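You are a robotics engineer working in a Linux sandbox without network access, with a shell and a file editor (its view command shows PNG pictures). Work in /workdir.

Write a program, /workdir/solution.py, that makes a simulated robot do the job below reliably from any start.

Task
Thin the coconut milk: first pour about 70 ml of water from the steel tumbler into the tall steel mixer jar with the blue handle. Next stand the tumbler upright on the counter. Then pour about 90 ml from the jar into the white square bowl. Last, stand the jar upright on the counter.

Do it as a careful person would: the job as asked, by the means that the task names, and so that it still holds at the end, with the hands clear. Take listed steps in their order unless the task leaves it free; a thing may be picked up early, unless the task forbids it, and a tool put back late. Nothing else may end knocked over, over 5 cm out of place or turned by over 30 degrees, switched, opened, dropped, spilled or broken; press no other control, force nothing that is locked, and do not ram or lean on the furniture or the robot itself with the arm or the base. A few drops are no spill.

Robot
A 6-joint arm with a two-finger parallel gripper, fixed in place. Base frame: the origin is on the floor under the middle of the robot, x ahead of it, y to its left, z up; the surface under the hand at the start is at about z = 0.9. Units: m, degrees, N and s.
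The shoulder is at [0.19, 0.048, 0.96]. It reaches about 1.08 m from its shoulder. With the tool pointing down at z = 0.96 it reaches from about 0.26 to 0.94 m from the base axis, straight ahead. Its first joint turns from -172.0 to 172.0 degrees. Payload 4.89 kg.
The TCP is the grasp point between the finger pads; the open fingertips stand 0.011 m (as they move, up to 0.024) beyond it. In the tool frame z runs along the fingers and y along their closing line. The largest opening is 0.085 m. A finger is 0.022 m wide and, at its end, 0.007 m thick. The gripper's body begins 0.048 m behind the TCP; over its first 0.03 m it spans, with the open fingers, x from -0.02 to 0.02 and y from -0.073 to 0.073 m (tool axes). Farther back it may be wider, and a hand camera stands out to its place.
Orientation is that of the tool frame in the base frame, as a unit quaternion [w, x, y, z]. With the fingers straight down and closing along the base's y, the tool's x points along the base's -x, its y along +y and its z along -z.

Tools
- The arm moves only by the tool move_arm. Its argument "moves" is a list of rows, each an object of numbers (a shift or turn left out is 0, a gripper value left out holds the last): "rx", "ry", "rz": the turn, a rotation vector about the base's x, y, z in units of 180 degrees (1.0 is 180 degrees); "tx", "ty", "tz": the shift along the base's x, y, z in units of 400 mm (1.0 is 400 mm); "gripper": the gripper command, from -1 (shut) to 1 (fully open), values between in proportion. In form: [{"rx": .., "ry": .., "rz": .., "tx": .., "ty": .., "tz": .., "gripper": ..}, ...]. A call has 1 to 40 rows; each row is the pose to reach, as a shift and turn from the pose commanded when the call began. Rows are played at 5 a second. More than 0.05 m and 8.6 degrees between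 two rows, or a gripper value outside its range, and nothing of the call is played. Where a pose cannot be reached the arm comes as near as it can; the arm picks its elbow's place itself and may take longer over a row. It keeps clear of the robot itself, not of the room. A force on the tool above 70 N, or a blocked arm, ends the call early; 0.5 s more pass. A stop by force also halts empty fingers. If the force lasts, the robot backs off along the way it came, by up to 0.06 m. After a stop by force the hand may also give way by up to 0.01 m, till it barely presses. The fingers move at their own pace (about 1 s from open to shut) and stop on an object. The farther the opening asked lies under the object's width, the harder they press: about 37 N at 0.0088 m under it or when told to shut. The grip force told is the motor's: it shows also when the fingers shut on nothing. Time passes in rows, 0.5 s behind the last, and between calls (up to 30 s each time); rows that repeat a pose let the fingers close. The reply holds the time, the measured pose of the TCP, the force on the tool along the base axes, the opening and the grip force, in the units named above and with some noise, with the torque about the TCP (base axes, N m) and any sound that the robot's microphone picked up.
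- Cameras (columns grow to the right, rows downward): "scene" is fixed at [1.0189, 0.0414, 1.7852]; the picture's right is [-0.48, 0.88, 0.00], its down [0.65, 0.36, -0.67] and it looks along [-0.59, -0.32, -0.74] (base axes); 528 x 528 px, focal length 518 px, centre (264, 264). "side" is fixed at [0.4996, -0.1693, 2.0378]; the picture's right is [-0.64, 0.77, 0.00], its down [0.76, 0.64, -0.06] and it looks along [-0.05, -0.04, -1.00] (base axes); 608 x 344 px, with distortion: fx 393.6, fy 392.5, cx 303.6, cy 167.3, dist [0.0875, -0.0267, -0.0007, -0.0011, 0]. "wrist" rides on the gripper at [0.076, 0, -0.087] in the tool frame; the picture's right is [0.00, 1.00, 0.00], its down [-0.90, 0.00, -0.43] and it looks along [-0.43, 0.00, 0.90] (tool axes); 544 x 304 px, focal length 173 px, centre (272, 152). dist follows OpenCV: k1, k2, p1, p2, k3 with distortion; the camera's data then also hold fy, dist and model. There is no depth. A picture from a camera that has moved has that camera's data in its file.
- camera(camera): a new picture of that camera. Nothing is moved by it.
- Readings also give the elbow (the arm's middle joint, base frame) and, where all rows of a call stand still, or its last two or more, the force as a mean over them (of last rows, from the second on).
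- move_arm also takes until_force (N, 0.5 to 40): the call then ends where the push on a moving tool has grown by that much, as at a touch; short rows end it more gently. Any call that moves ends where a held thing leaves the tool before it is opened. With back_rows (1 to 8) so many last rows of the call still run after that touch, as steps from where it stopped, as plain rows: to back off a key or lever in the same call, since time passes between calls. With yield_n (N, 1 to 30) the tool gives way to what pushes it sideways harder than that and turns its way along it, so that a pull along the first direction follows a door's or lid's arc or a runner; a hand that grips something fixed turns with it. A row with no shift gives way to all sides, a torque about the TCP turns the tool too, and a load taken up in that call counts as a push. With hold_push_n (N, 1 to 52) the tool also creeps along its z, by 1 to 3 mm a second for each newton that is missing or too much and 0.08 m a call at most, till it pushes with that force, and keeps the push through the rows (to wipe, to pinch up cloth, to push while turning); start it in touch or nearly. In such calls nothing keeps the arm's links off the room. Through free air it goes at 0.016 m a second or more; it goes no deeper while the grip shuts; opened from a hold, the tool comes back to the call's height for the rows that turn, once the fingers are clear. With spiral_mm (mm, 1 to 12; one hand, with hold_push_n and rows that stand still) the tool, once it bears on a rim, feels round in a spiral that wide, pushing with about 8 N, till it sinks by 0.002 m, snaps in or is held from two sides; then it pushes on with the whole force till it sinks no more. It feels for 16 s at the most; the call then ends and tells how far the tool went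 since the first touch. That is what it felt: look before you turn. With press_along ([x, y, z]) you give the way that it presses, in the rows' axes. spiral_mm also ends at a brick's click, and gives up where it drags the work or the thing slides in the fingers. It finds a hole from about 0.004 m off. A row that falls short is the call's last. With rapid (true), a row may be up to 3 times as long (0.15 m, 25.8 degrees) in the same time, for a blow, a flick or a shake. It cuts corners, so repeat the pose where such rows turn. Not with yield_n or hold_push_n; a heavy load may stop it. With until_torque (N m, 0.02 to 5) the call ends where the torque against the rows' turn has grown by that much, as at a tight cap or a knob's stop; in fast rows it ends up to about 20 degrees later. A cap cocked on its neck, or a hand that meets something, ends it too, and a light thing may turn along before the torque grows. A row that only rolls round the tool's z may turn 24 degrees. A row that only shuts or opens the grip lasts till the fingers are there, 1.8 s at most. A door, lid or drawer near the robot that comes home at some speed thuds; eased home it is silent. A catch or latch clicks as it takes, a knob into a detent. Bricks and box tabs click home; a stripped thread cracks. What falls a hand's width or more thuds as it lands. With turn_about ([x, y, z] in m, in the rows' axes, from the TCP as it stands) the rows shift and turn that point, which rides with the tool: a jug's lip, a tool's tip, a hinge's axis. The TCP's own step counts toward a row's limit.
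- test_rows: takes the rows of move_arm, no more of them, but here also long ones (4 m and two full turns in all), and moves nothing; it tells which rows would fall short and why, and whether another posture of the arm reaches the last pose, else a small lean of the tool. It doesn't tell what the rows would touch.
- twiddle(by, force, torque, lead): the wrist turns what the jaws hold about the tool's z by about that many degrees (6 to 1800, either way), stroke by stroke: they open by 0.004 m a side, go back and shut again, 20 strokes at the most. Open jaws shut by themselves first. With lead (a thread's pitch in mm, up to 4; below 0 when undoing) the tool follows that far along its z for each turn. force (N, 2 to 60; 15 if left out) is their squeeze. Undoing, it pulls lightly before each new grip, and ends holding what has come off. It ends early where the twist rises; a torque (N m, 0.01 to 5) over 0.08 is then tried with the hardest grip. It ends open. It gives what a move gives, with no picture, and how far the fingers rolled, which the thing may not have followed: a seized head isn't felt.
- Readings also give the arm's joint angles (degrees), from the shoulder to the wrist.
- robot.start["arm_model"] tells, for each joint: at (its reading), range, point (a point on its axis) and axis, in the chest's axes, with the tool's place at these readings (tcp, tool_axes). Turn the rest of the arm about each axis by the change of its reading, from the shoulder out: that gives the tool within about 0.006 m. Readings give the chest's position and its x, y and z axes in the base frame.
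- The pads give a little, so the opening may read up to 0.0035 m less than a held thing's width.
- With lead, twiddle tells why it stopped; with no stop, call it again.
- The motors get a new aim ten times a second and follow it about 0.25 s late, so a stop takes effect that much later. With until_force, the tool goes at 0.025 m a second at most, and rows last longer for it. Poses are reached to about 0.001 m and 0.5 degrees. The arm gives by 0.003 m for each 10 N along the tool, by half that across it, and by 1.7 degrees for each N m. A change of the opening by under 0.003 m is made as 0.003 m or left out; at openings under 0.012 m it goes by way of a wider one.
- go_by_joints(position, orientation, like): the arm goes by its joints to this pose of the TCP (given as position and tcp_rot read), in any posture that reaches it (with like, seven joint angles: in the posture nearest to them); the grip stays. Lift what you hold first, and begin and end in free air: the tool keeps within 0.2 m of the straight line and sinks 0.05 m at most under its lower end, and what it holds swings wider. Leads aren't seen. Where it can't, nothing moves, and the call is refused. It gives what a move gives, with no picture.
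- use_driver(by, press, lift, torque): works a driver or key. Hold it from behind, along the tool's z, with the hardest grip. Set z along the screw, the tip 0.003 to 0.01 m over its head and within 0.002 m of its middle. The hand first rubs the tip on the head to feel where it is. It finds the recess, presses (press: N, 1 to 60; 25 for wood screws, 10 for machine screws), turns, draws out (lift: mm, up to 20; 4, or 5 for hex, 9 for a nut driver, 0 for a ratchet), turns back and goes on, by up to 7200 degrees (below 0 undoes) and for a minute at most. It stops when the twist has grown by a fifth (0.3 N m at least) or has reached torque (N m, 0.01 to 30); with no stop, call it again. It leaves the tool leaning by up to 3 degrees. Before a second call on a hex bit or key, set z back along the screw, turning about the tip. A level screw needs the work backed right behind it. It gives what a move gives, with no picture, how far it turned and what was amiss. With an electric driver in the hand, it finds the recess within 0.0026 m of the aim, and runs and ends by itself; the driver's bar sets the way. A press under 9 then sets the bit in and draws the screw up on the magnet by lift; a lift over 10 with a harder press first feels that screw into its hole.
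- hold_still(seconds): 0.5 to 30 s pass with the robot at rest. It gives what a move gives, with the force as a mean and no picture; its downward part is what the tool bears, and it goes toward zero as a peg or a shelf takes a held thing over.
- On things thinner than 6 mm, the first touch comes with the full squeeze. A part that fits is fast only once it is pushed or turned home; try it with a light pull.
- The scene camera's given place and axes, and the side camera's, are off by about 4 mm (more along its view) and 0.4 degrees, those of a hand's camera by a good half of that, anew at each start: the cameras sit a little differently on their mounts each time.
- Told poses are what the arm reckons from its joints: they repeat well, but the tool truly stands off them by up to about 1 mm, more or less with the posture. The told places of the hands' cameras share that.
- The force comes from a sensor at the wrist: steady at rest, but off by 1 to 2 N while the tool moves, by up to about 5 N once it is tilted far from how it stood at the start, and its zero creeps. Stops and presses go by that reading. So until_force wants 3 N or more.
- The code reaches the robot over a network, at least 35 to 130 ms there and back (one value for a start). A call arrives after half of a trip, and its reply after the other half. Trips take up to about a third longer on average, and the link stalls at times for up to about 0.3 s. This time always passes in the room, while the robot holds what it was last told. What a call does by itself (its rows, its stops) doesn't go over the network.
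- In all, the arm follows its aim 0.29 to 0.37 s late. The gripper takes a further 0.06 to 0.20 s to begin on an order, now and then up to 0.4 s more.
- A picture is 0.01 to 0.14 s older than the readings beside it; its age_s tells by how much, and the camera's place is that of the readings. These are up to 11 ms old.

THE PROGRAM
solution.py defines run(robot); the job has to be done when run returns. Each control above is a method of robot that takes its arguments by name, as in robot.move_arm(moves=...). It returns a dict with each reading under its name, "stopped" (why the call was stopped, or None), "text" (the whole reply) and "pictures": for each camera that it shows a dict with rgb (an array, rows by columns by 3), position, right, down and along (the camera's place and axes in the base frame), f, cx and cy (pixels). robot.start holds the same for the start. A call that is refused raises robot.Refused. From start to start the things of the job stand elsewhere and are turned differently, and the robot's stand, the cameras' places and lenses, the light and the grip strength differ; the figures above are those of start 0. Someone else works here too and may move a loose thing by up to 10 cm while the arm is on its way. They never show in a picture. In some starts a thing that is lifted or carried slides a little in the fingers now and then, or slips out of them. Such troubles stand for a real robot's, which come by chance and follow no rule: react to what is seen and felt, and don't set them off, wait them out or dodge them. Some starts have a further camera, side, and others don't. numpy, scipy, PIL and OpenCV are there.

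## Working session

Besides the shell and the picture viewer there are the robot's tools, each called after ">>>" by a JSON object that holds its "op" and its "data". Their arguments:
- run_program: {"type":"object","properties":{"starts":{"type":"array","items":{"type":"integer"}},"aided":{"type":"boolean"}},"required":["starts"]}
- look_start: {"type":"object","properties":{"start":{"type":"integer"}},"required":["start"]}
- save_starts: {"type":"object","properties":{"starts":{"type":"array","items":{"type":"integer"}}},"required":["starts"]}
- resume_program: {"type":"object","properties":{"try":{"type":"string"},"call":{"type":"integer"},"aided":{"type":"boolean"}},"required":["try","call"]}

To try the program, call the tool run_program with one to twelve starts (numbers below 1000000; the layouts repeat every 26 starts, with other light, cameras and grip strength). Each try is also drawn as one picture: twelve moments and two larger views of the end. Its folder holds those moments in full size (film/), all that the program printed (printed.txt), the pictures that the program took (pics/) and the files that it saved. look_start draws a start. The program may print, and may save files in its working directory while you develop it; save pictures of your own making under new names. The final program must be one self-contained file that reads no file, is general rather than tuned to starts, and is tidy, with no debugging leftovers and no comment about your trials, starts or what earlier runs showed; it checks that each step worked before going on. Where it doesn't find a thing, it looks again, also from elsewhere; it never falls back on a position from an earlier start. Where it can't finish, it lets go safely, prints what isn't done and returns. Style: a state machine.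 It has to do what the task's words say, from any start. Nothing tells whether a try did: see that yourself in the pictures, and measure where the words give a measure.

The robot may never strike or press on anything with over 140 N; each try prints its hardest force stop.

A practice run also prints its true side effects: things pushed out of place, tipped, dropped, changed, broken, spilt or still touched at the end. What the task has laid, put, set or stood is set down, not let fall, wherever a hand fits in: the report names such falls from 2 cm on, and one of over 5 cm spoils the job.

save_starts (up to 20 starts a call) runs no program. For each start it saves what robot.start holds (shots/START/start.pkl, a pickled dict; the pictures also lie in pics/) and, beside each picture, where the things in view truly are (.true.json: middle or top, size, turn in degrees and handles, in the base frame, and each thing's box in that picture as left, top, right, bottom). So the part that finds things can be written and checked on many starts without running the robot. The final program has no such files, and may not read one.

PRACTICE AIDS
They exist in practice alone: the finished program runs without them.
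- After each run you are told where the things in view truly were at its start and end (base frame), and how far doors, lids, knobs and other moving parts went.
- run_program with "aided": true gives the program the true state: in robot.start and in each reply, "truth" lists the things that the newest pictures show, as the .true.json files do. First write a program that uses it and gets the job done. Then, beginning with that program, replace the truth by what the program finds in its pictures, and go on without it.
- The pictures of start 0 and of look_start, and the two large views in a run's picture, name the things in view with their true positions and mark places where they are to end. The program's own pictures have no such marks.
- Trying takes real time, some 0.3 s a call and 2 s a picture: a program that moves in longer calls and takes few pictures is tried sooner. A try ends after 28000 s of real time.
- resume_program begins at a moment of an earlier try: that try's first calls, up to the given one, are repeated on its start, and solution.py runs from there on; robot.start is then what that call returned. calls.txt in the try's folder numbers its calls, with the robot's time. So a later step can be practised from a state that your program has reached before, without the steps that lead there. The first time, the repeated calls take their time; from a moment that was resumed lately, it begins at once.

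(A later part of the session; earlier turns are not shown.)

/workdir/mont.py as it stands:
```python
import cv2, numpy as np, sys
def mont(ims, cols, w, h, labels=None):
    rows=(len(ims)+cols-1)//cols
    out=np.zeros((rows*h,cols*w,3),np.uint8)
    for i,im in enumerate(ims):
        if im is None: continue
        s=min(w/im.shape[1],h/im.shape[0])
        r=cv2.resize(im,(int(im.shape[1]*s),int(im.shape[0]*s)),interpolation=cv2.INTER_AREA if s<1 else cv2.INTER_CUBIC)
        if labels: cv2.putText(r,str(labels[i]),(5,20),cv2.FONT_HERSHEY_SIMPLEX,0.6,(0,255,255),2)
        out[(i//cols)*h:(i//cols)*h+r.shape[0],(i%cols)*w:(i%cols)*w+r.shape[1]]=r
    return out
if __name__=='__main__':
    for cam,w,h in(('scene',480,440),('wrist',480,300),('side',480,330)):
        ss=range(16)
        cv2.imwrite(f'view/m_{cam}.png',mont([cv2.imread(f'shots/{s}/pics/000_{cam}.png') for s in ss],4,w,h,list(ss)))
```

View /workdir/view/m_scene.png

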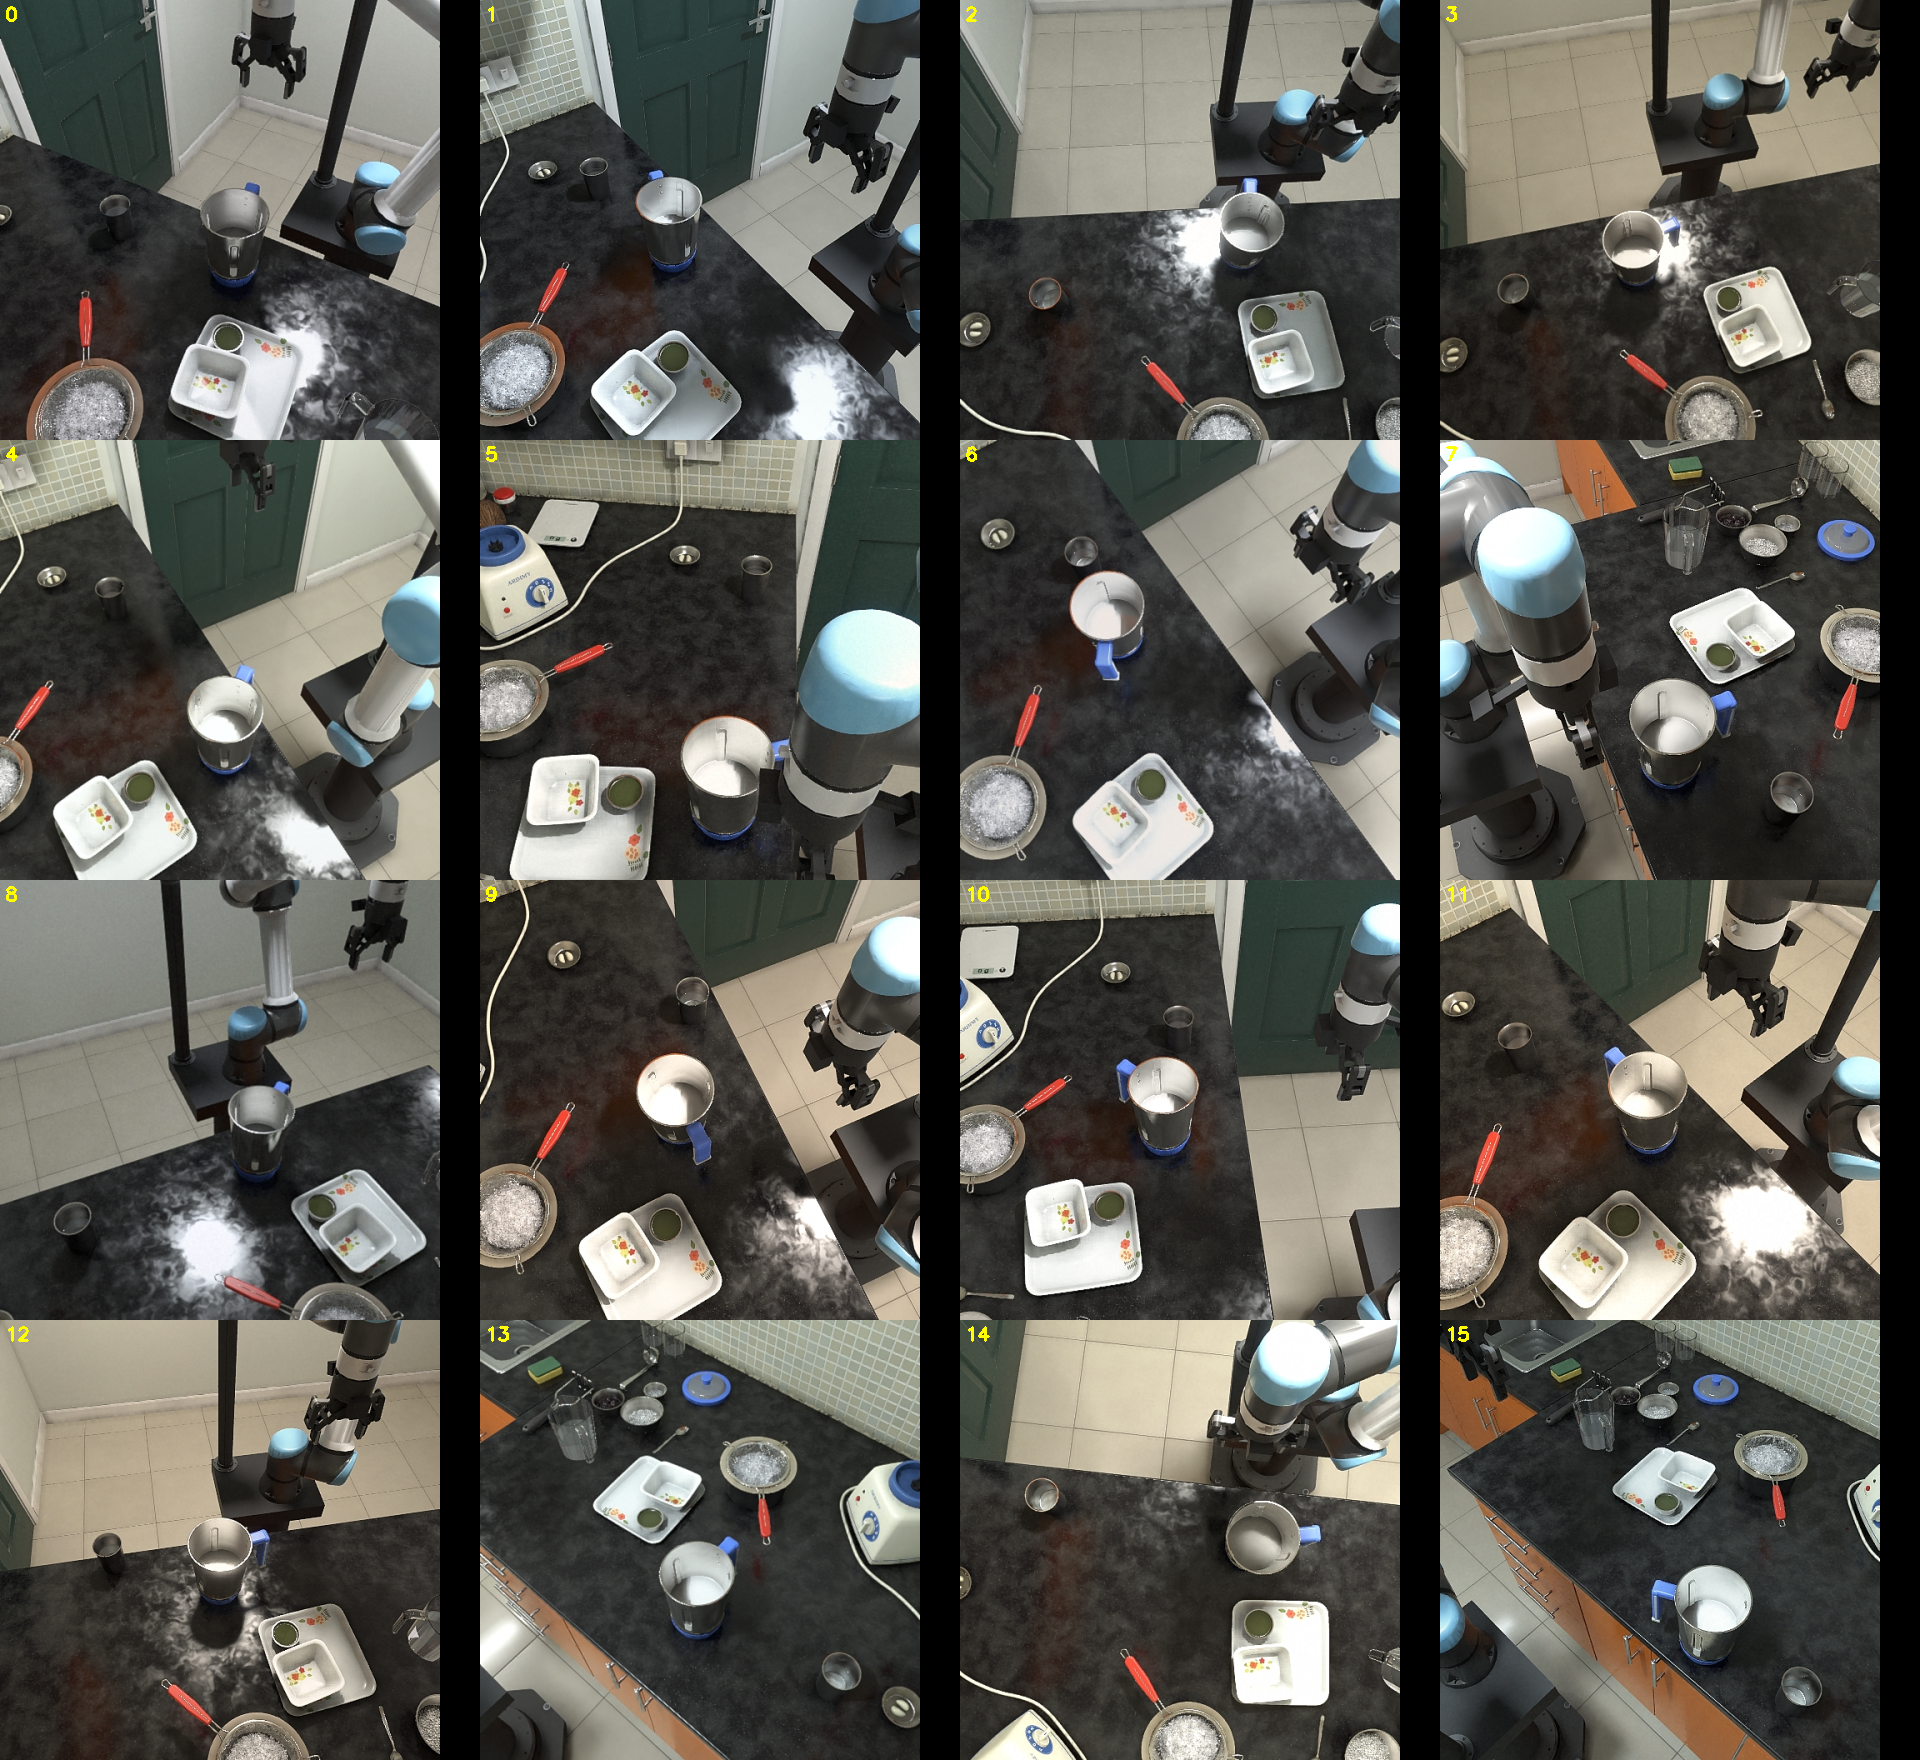

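View /workdir/view/m_wrist.png

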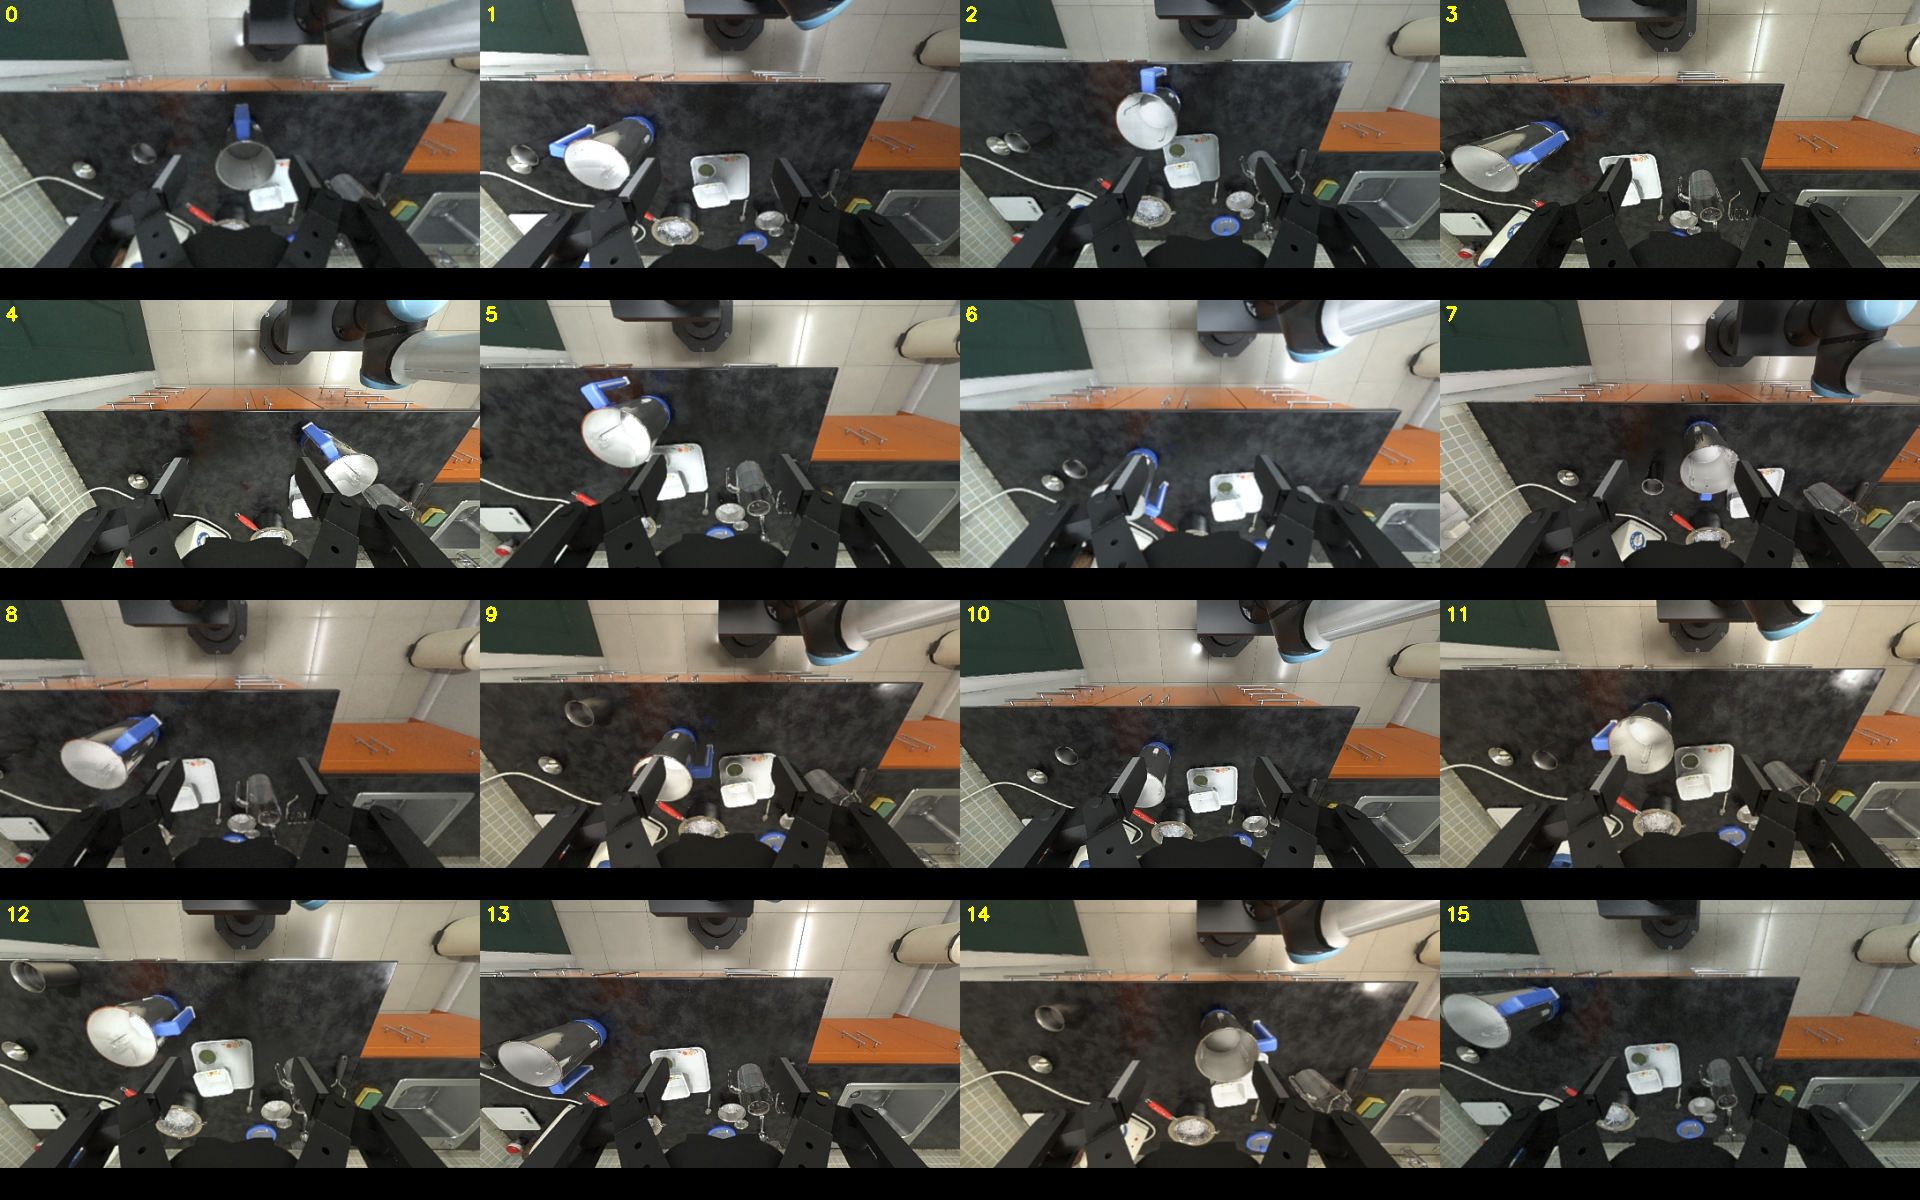

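View /workdir/view/m_side.png

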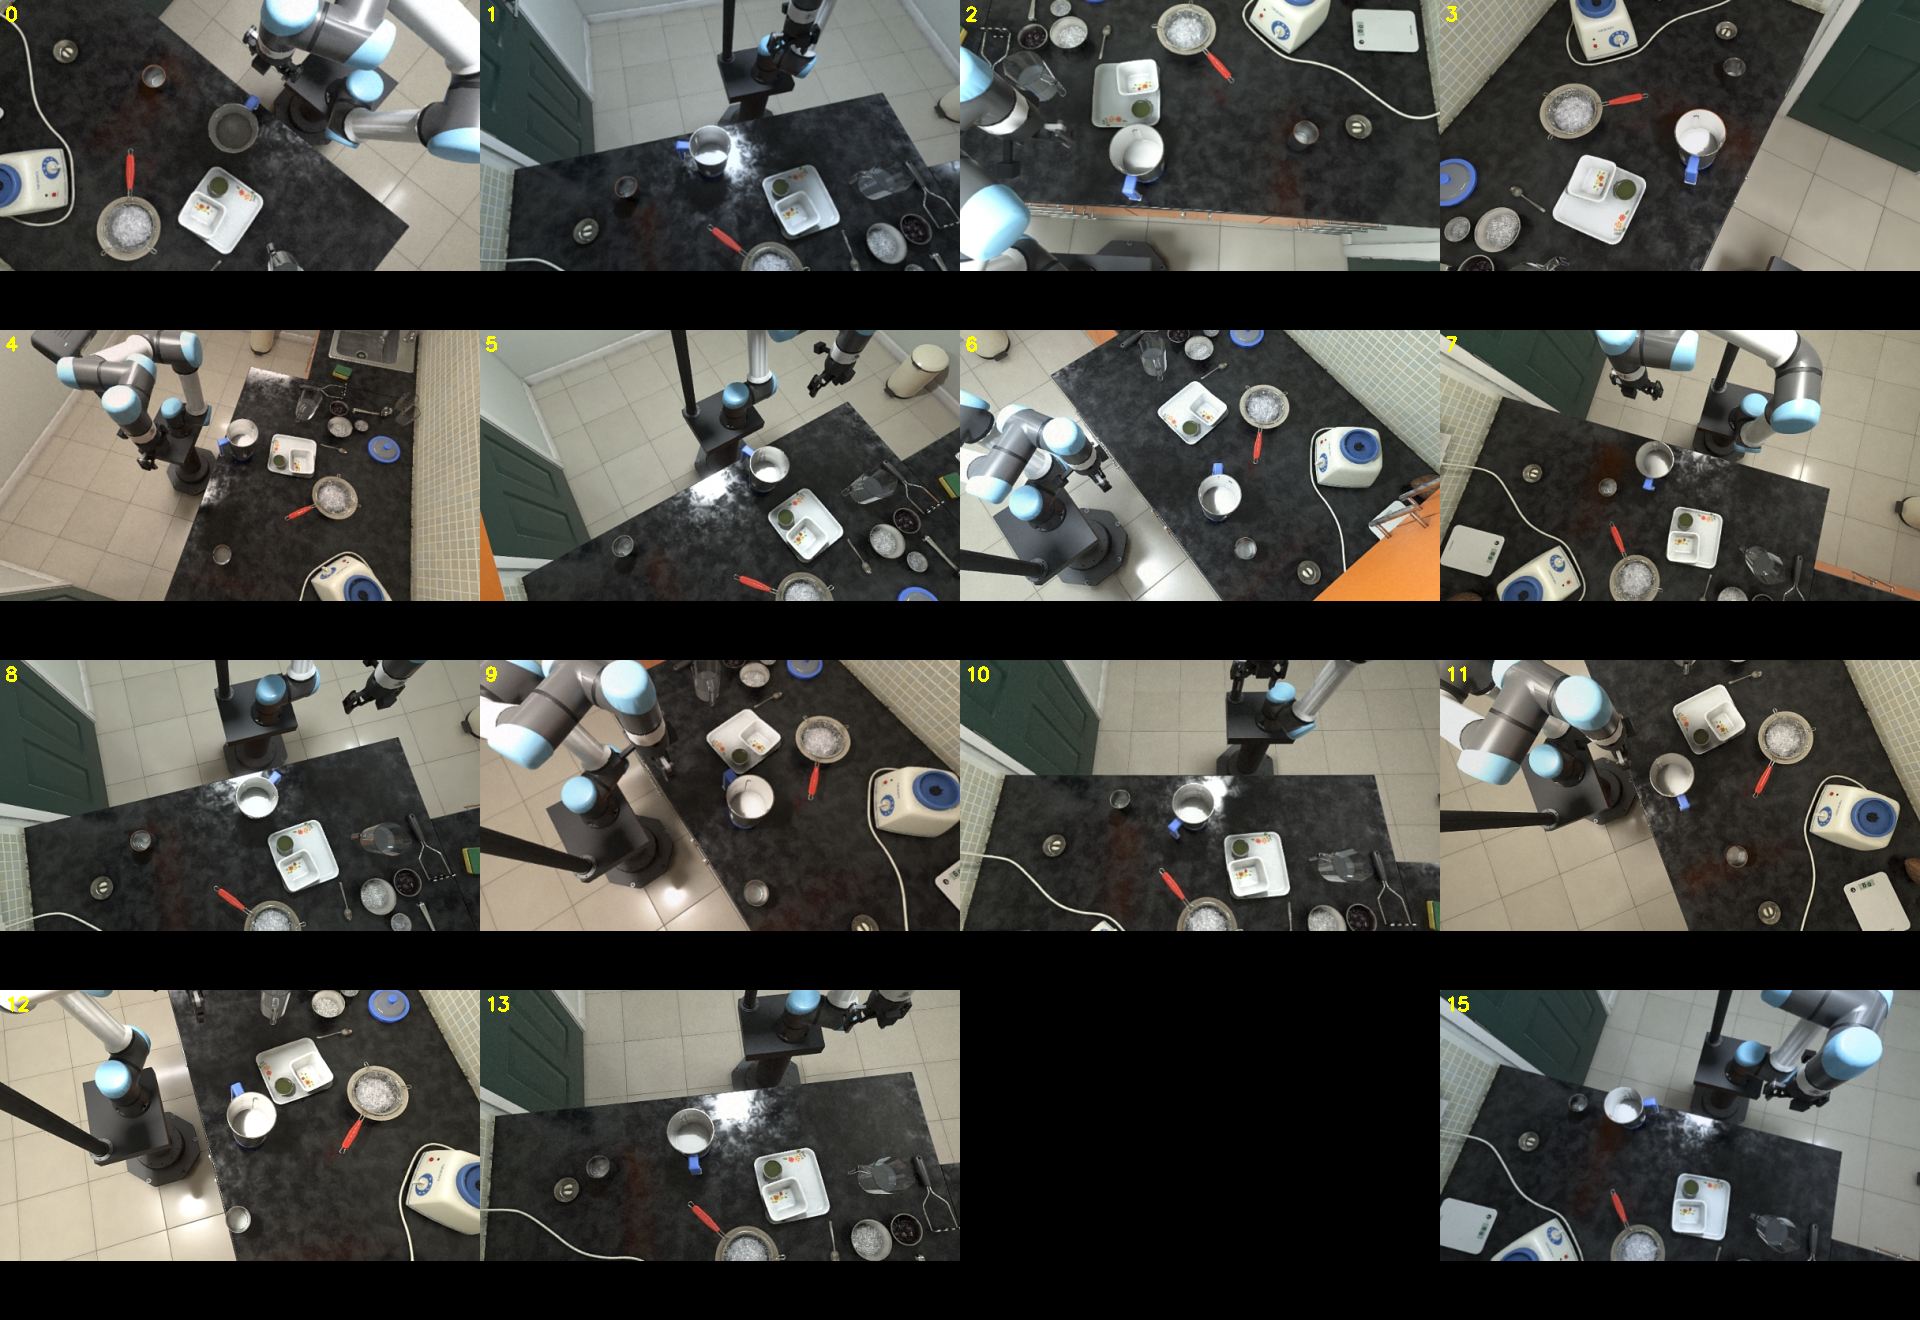

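```bash
cd /workdir; cat > crop.py <<'E'
import cv2, json, numpy as np
from mont import mont
for name,key in(('mixer jar','jar'),('steel tumbler','tum'),('square bowl','bowl')):
    ims=[];lab=[]
    for s in range(16):
        for cam in ('scene','wrist'):
            if cam=='wrist' and not(key=='jar' and s in(1,3,5,8,13,15,9,12)): continue
            im=cv2.imread(f'shots/{s}/pics/000_{cam}.png')
            for t in json.load(open(f'shots/{s}/pics/000_{cam}.true.json'))['things']:
                if t['name']==name:
                    l,tp,r,b=t['box'];m=8
                    ims.append(im[max(tp-m,0):b+m,max(l-m,0):r+m]);lab.append(f'{s}{cam[0]}')
    cv2.imwrite(f'view/c_{key}.png',mont(ims,6,320,340,lab))
E
python3 crop.py
```

```text
(no output)
```

View /workdir/view/c_jar.png

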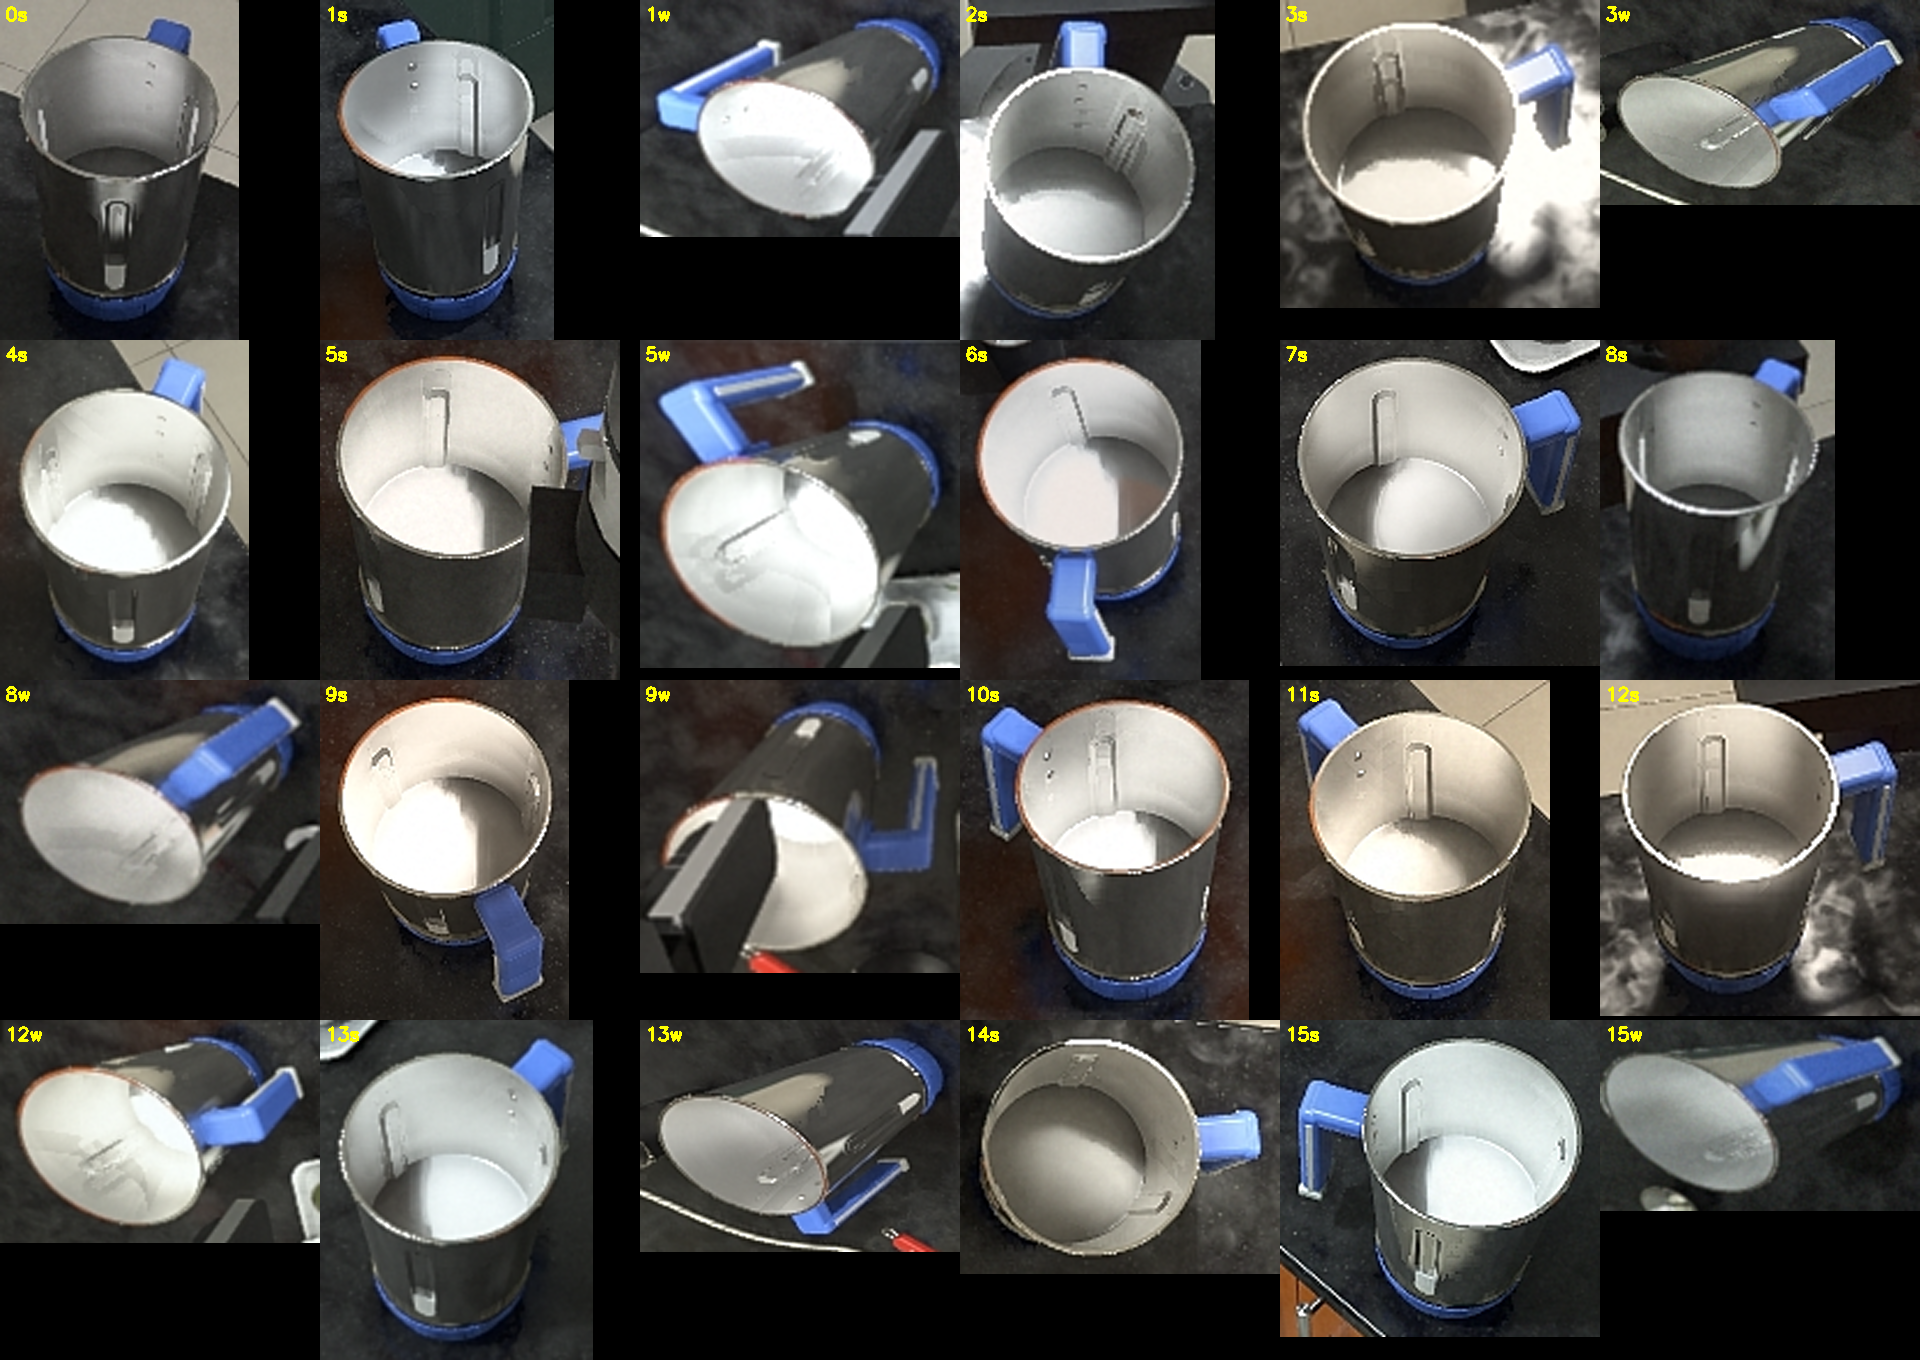

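View /workdir/view/c_tum.png

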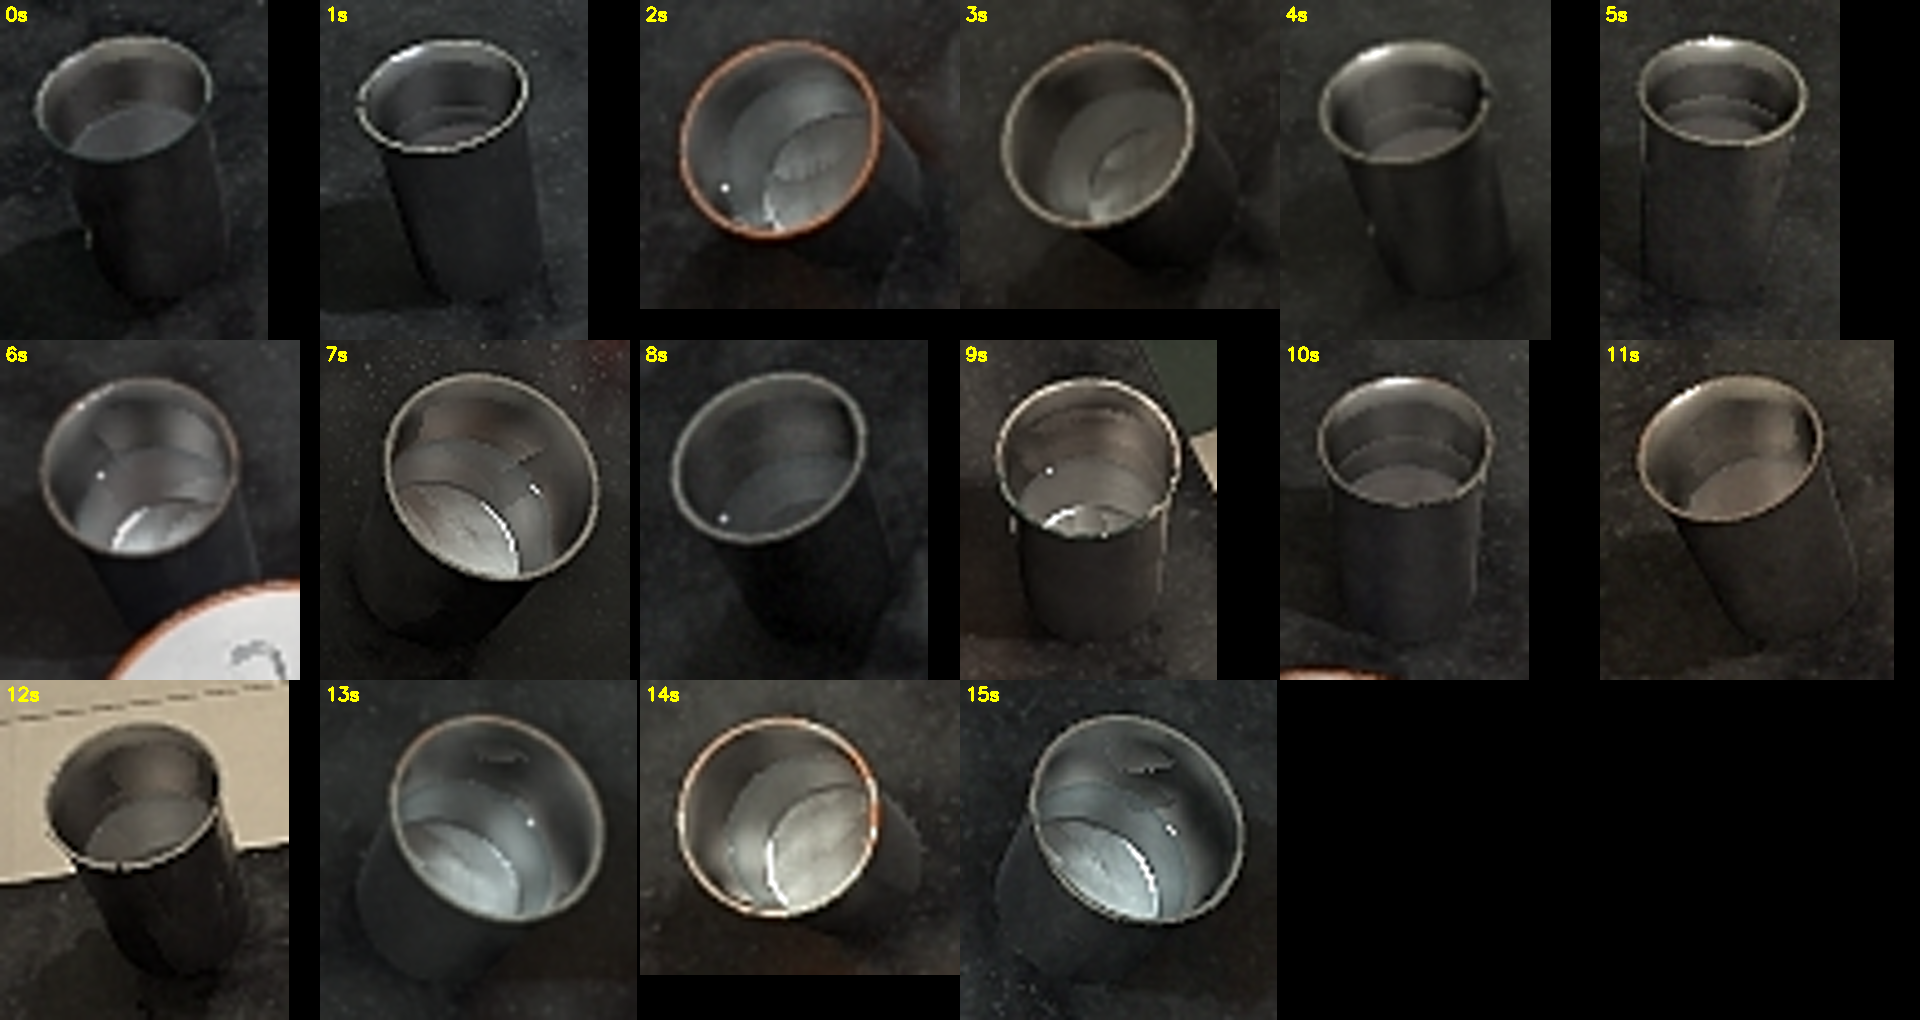

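```bash
cd /workdir; mkdir -p dev; cat > dev/base.py <<'E'
import numpy as np, cv2, pickle, time
from scipy.spatial.transform import Rotation as Rot
np.set_printoptions(precision=4, suppress=True, linewidth=200)
UP=np.array([0,0,1.])
def rv(v): return Rot.from_rotvec(v).as_matrix()
def quat2R(q): return Rot.from_quat([q[1],q[2],q[3],q[0]]).as_matrix()
def R2quat(R):
    q=Rot.from_matrix(R).as_quat(); return [float(q[3]),float(q[0]),float(q[1]),float(q[2])]
def hdg(a): return np.array([np.cos(a),np.sin(a),0.])
def tool_R(az,pitch):
    z=hdg(az)*np.cos(pitch)-UP*np.sin(pitch)
    x=hdg(az)*np.sin(pitch)+UP*np.cos(pitch)
    return np.column_stack([x,np.cross(z,x),z])
D=np.pi/180
class Arm:
    def __init__(s,robot):
        s.r=robot; s.last=robot.start; s.sync(); s.n=0
    def sync(s):
        s.p=np.array(s.last['position'],float); s.R=quat2R(s.last['tcp_rot'])
    def rows(s,poses,grip=None,**kw):
        for i in range(0,len(poses),40):
            rows=[]
            for p,R in poses[i:i+40]:
                t=(p-s.p)/0.4; r=Rot.from_matrix(R@s.R.T).as_rotvec()/np.pi
                row=dict(tx=float(t[0]),ty=float(t[1]),tz=float(t[2]),rx=float(r[0]),ry=float(r[1]),rz=float(r[2]))
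                if grip is not None: row['gripper']=grip
                rows.append(row)
            s.last=s.r.move_arm(moves=rows,**kw)
            s.p,s.R=p.copy(),R.copy()
            if s.last['stopped']:
                print('STOP',s.last['stopped']); s.sync(); break
        return s.last
    def go(s,p=None,R=None,v=0.03,w=6,grip=None,**kw):
        p=s.p if p is None else np.array(p,float); R=s.R if R is None else R
        r=Rot.from_matrix(R@s.R.T).as_rotvec()
        n=int(np.ceil(max(np.linalg.norm(p-s.p)/v,np.linalg.norm(r)/D/w,0.5)*1.5))
        ts=[(lambda u:u*u*(3-2*u))((i+1)/n) for i in range(n)]
        return s.rows([(s.p+(p-s.p)*t,rv(r*t)@s.R) for t in ts],grip,**kw)
    def grip(s,g): return s.rows([(s.p,s.R)]*2,g)
    def pic(s,cam,name=None):
        o=s.r.camera(camera=cam); s.last=o
        s.n+=1
        pickle.dump(o,open(f'p{s.n:03d}_{name or cam}.pkl','wb'))
        return o
    def hold(s,t,tag=''):
        o=s.r.hold_still(seconds=t); s.last=o
        print(tag,'t',o['time_s'],'F',o['contact_force'],'M',o['moment'],'gap',o['finger_gap'],o['finger_force'],'p',o['position'])
        return o
def truth(o): return {t['name']:t for t in o['truth']}
E
cat > dev/e1.py <<'E'
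def run(robot):
    a=Arm(robot)
    print(robot.start.keys()); print(robot.start['truth'])
    print([x for x in dir(robot) if not x.startswith('_')])
    o=a.hold(1); print(o['text']); print(o.keys())
    for i in range(12): a.hold(0.5,'.5')
    for i in range(12): a.hold(2,'2')
    for i in range(12): a.hold(8,'8')
    o=a.go(a.p+[0.1,0,0]); print(o['text']); print(o.keys(), o['pictures'].keys())
    R0=a.R
    for k in range(2):
      for ang in (0,20,40,60,40,20):
        a.go(R=rv([0,-ang*D,0])@R0); a.hold(2,f'ang{ang}'); a.hold(2,f'ang{ang}')
    o=robot.test_rows(moves=[dict(tx=2.0)]); print(o)
    o=a.pic('wrist'); print(o['text'])
E
cat dev/base.py dev/e1.py > solution.py
```

```text
(no output)
```

>>> {"op": "run_program", "data": {"starts": [0], "aided": true}}

```text
start 0: the program ran to its end; ended at 231 s after 76 calls; force stops 0; side effects: none; picture: runs/002_start0/film.png
truly, at the start (base frame, m): steel tumbler middle [0.487, -0.556, 0.953], turned -9.0 degrees; mixer jar middle [0.43, -0.236, 1.008], turned -175.0 degrees; black granite counter top [0.8, -0.35, 0.9], turned -90.0 degrees; square bowl middle [0.741, -0.133, 0.932], turned -79.0 degrees
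truly, at the end (base frame, m): steel tumbler middle [0.487, -0.556, 0.953], turned -9.0 degrees; mixer jar middle [0.43, -0.236, 1.008], turned -175.0 degrees; black granite counter top [0.8, -0.35, 0.9], turned -90.0 degrees; square bowl middle [0.741, -0.133, 0.932], turned -79.0 degrees
.3, -0.1] M [-0.08, -0.09, -0.12] gap 0.0853 0.0 p [0.3952, -0.2519, 1.3249]
ang40 t 182.5 F [-1.0, 1.2, -0.2] M [-0.08, -0.1, -0.1] gap 0.0853 0.0 p [0.3952, -0.2519, 1.3249]
ang20 t 186.9 F [-0.3, 1.3, 0.4] M [-0.14, -0.03, -0.04] gap 0.0853 0.1 p [0.3954, -0.252, 1.325]
ang20 t 189.5 F [-0.5, 1.2, 0.3] M [-0.12, -0.05, -0.03] gap 0.0853 0.1 p [0.3954, -0.252, 1.325]
ang0 t 193.9 F [-0.7, 0.5, 0.2] M [-0.03, -0.1, 0.01] gap 0.0853 0.0 p [0.3955, -0.2517, 1.3252]
ang0 t 196.5 F [-0.4, 0.1, 0.2] M [0.02, -0.07, 0.01] gap 0.0853 0.1 p [0.3955, -0.2516, 1.3252]
ang20 t 200.9 F [-0.7, 0.6, 0.2] M [-0.04, -0.09, -0.01] gap 0.0853 0.0 p [0.3956, -0.2516, 1.3248]
ang20 t 203.5 F [-0.5, 0.6, 0.1] M [-0.05, -0.07, -0.02] gap 0.0853 0.1 p [0.3956, -0.2516, 1.3248]
ang40 t 207.9 F [-1.3, 0.7, 0.1] M [-0.02, -0.1, -0.04] gap 0.0853 0.1 p [0.3952, -0.252, 1.3247]
ang40 t 210.5 F [-1.3, 0.7, 0.2] M [-0.02, -0.1, -0.04] gap 0.0853 0.0 p [0.3952, -0.252, 1.3247]
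ang60 t 214.7 F [-0.8, 0.6, 0.4] M [0.0, 0.03, -0.09] gap 0.0853 0.0 p [0.3951, -0.2517, 1.3251]
ang60 t 217.3 F [-0.9, 1.0, 0.3] M [-0.02, 0.01, -0.13] gap 0.0853 0.0 p [0.3951, -0.2517, 1.3251]
ang40 t 221.5 F [-1.0, 1.1, -0.1] M [-0.08, -0.12, -0.08] gap 0.0853 0.0 p [0.3952, -0.2522, 1.3257]
ang40 t 224.1 F [-1.0, 1.1, 0.0] M [-0.08, -0.11, -0.07] gap 0.0853 0.0 p [0.3952, -0.2522, 1.3257]
ang20 t 228.5 F [-0.5, 0.5, 0.1] M [-0.03, -0.09, -0.01] gap 0.0853 0.0 p [0.3952, -0.252, 1.3253]
ang20 t 231.0 F [-0.5, 0.3, 0.2] M [0.0, -0.07, 0.01] gap 0.0853 0.1 p [0.3952, -0.252, 1.3253]
{'stopped': None, 'text': 'would fall short: row 1 (row 1: joint 3 at its end (1 is at the shoulder); short by 0.398 m and 0.0 degrees; no clear posture reaches the last pose from here)', 'would fall short': 'row 1 (row 1: joint 3 at its end (1 is at the shoulder); short by 0.398 m and 0.0 degrees; no clear posture reaches the last pose from here)', 'truth': [{'name': 'steel tumbler', 'centre': [0.487, -0.556, 0.953], 'size': [0.074, 0.074, 0.105], 'yaw': -9.0, 'tilt': 0, 'foot_top_z': [0.9, 1.005]}, {'name': 'mixer jar', 'centre': [0.43, -0.236, 1.008], 'size': [0.194, 0.14, 0.215], 'yaw': -175.0, 'tilt': 0, 'foot_top_z': [0.9, 1.115], 'handles': [[0.343, -0.244, 1.039]]}, {'name': 'black granite counter', 'top': [0.8, -0.35, 0.9], 'size': [1.52, 0.9], 'yaw': -90.0}, {'name': 'square bowl', 'centre': [0.741, -0.133, 0.932], 'size': [0.135, 0.124, 0.057], 'yaw': -79.0, 'tilt': 0, 'foot_top_z': [0.903, 0.96]}], 'pictures': {}}
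taken
```

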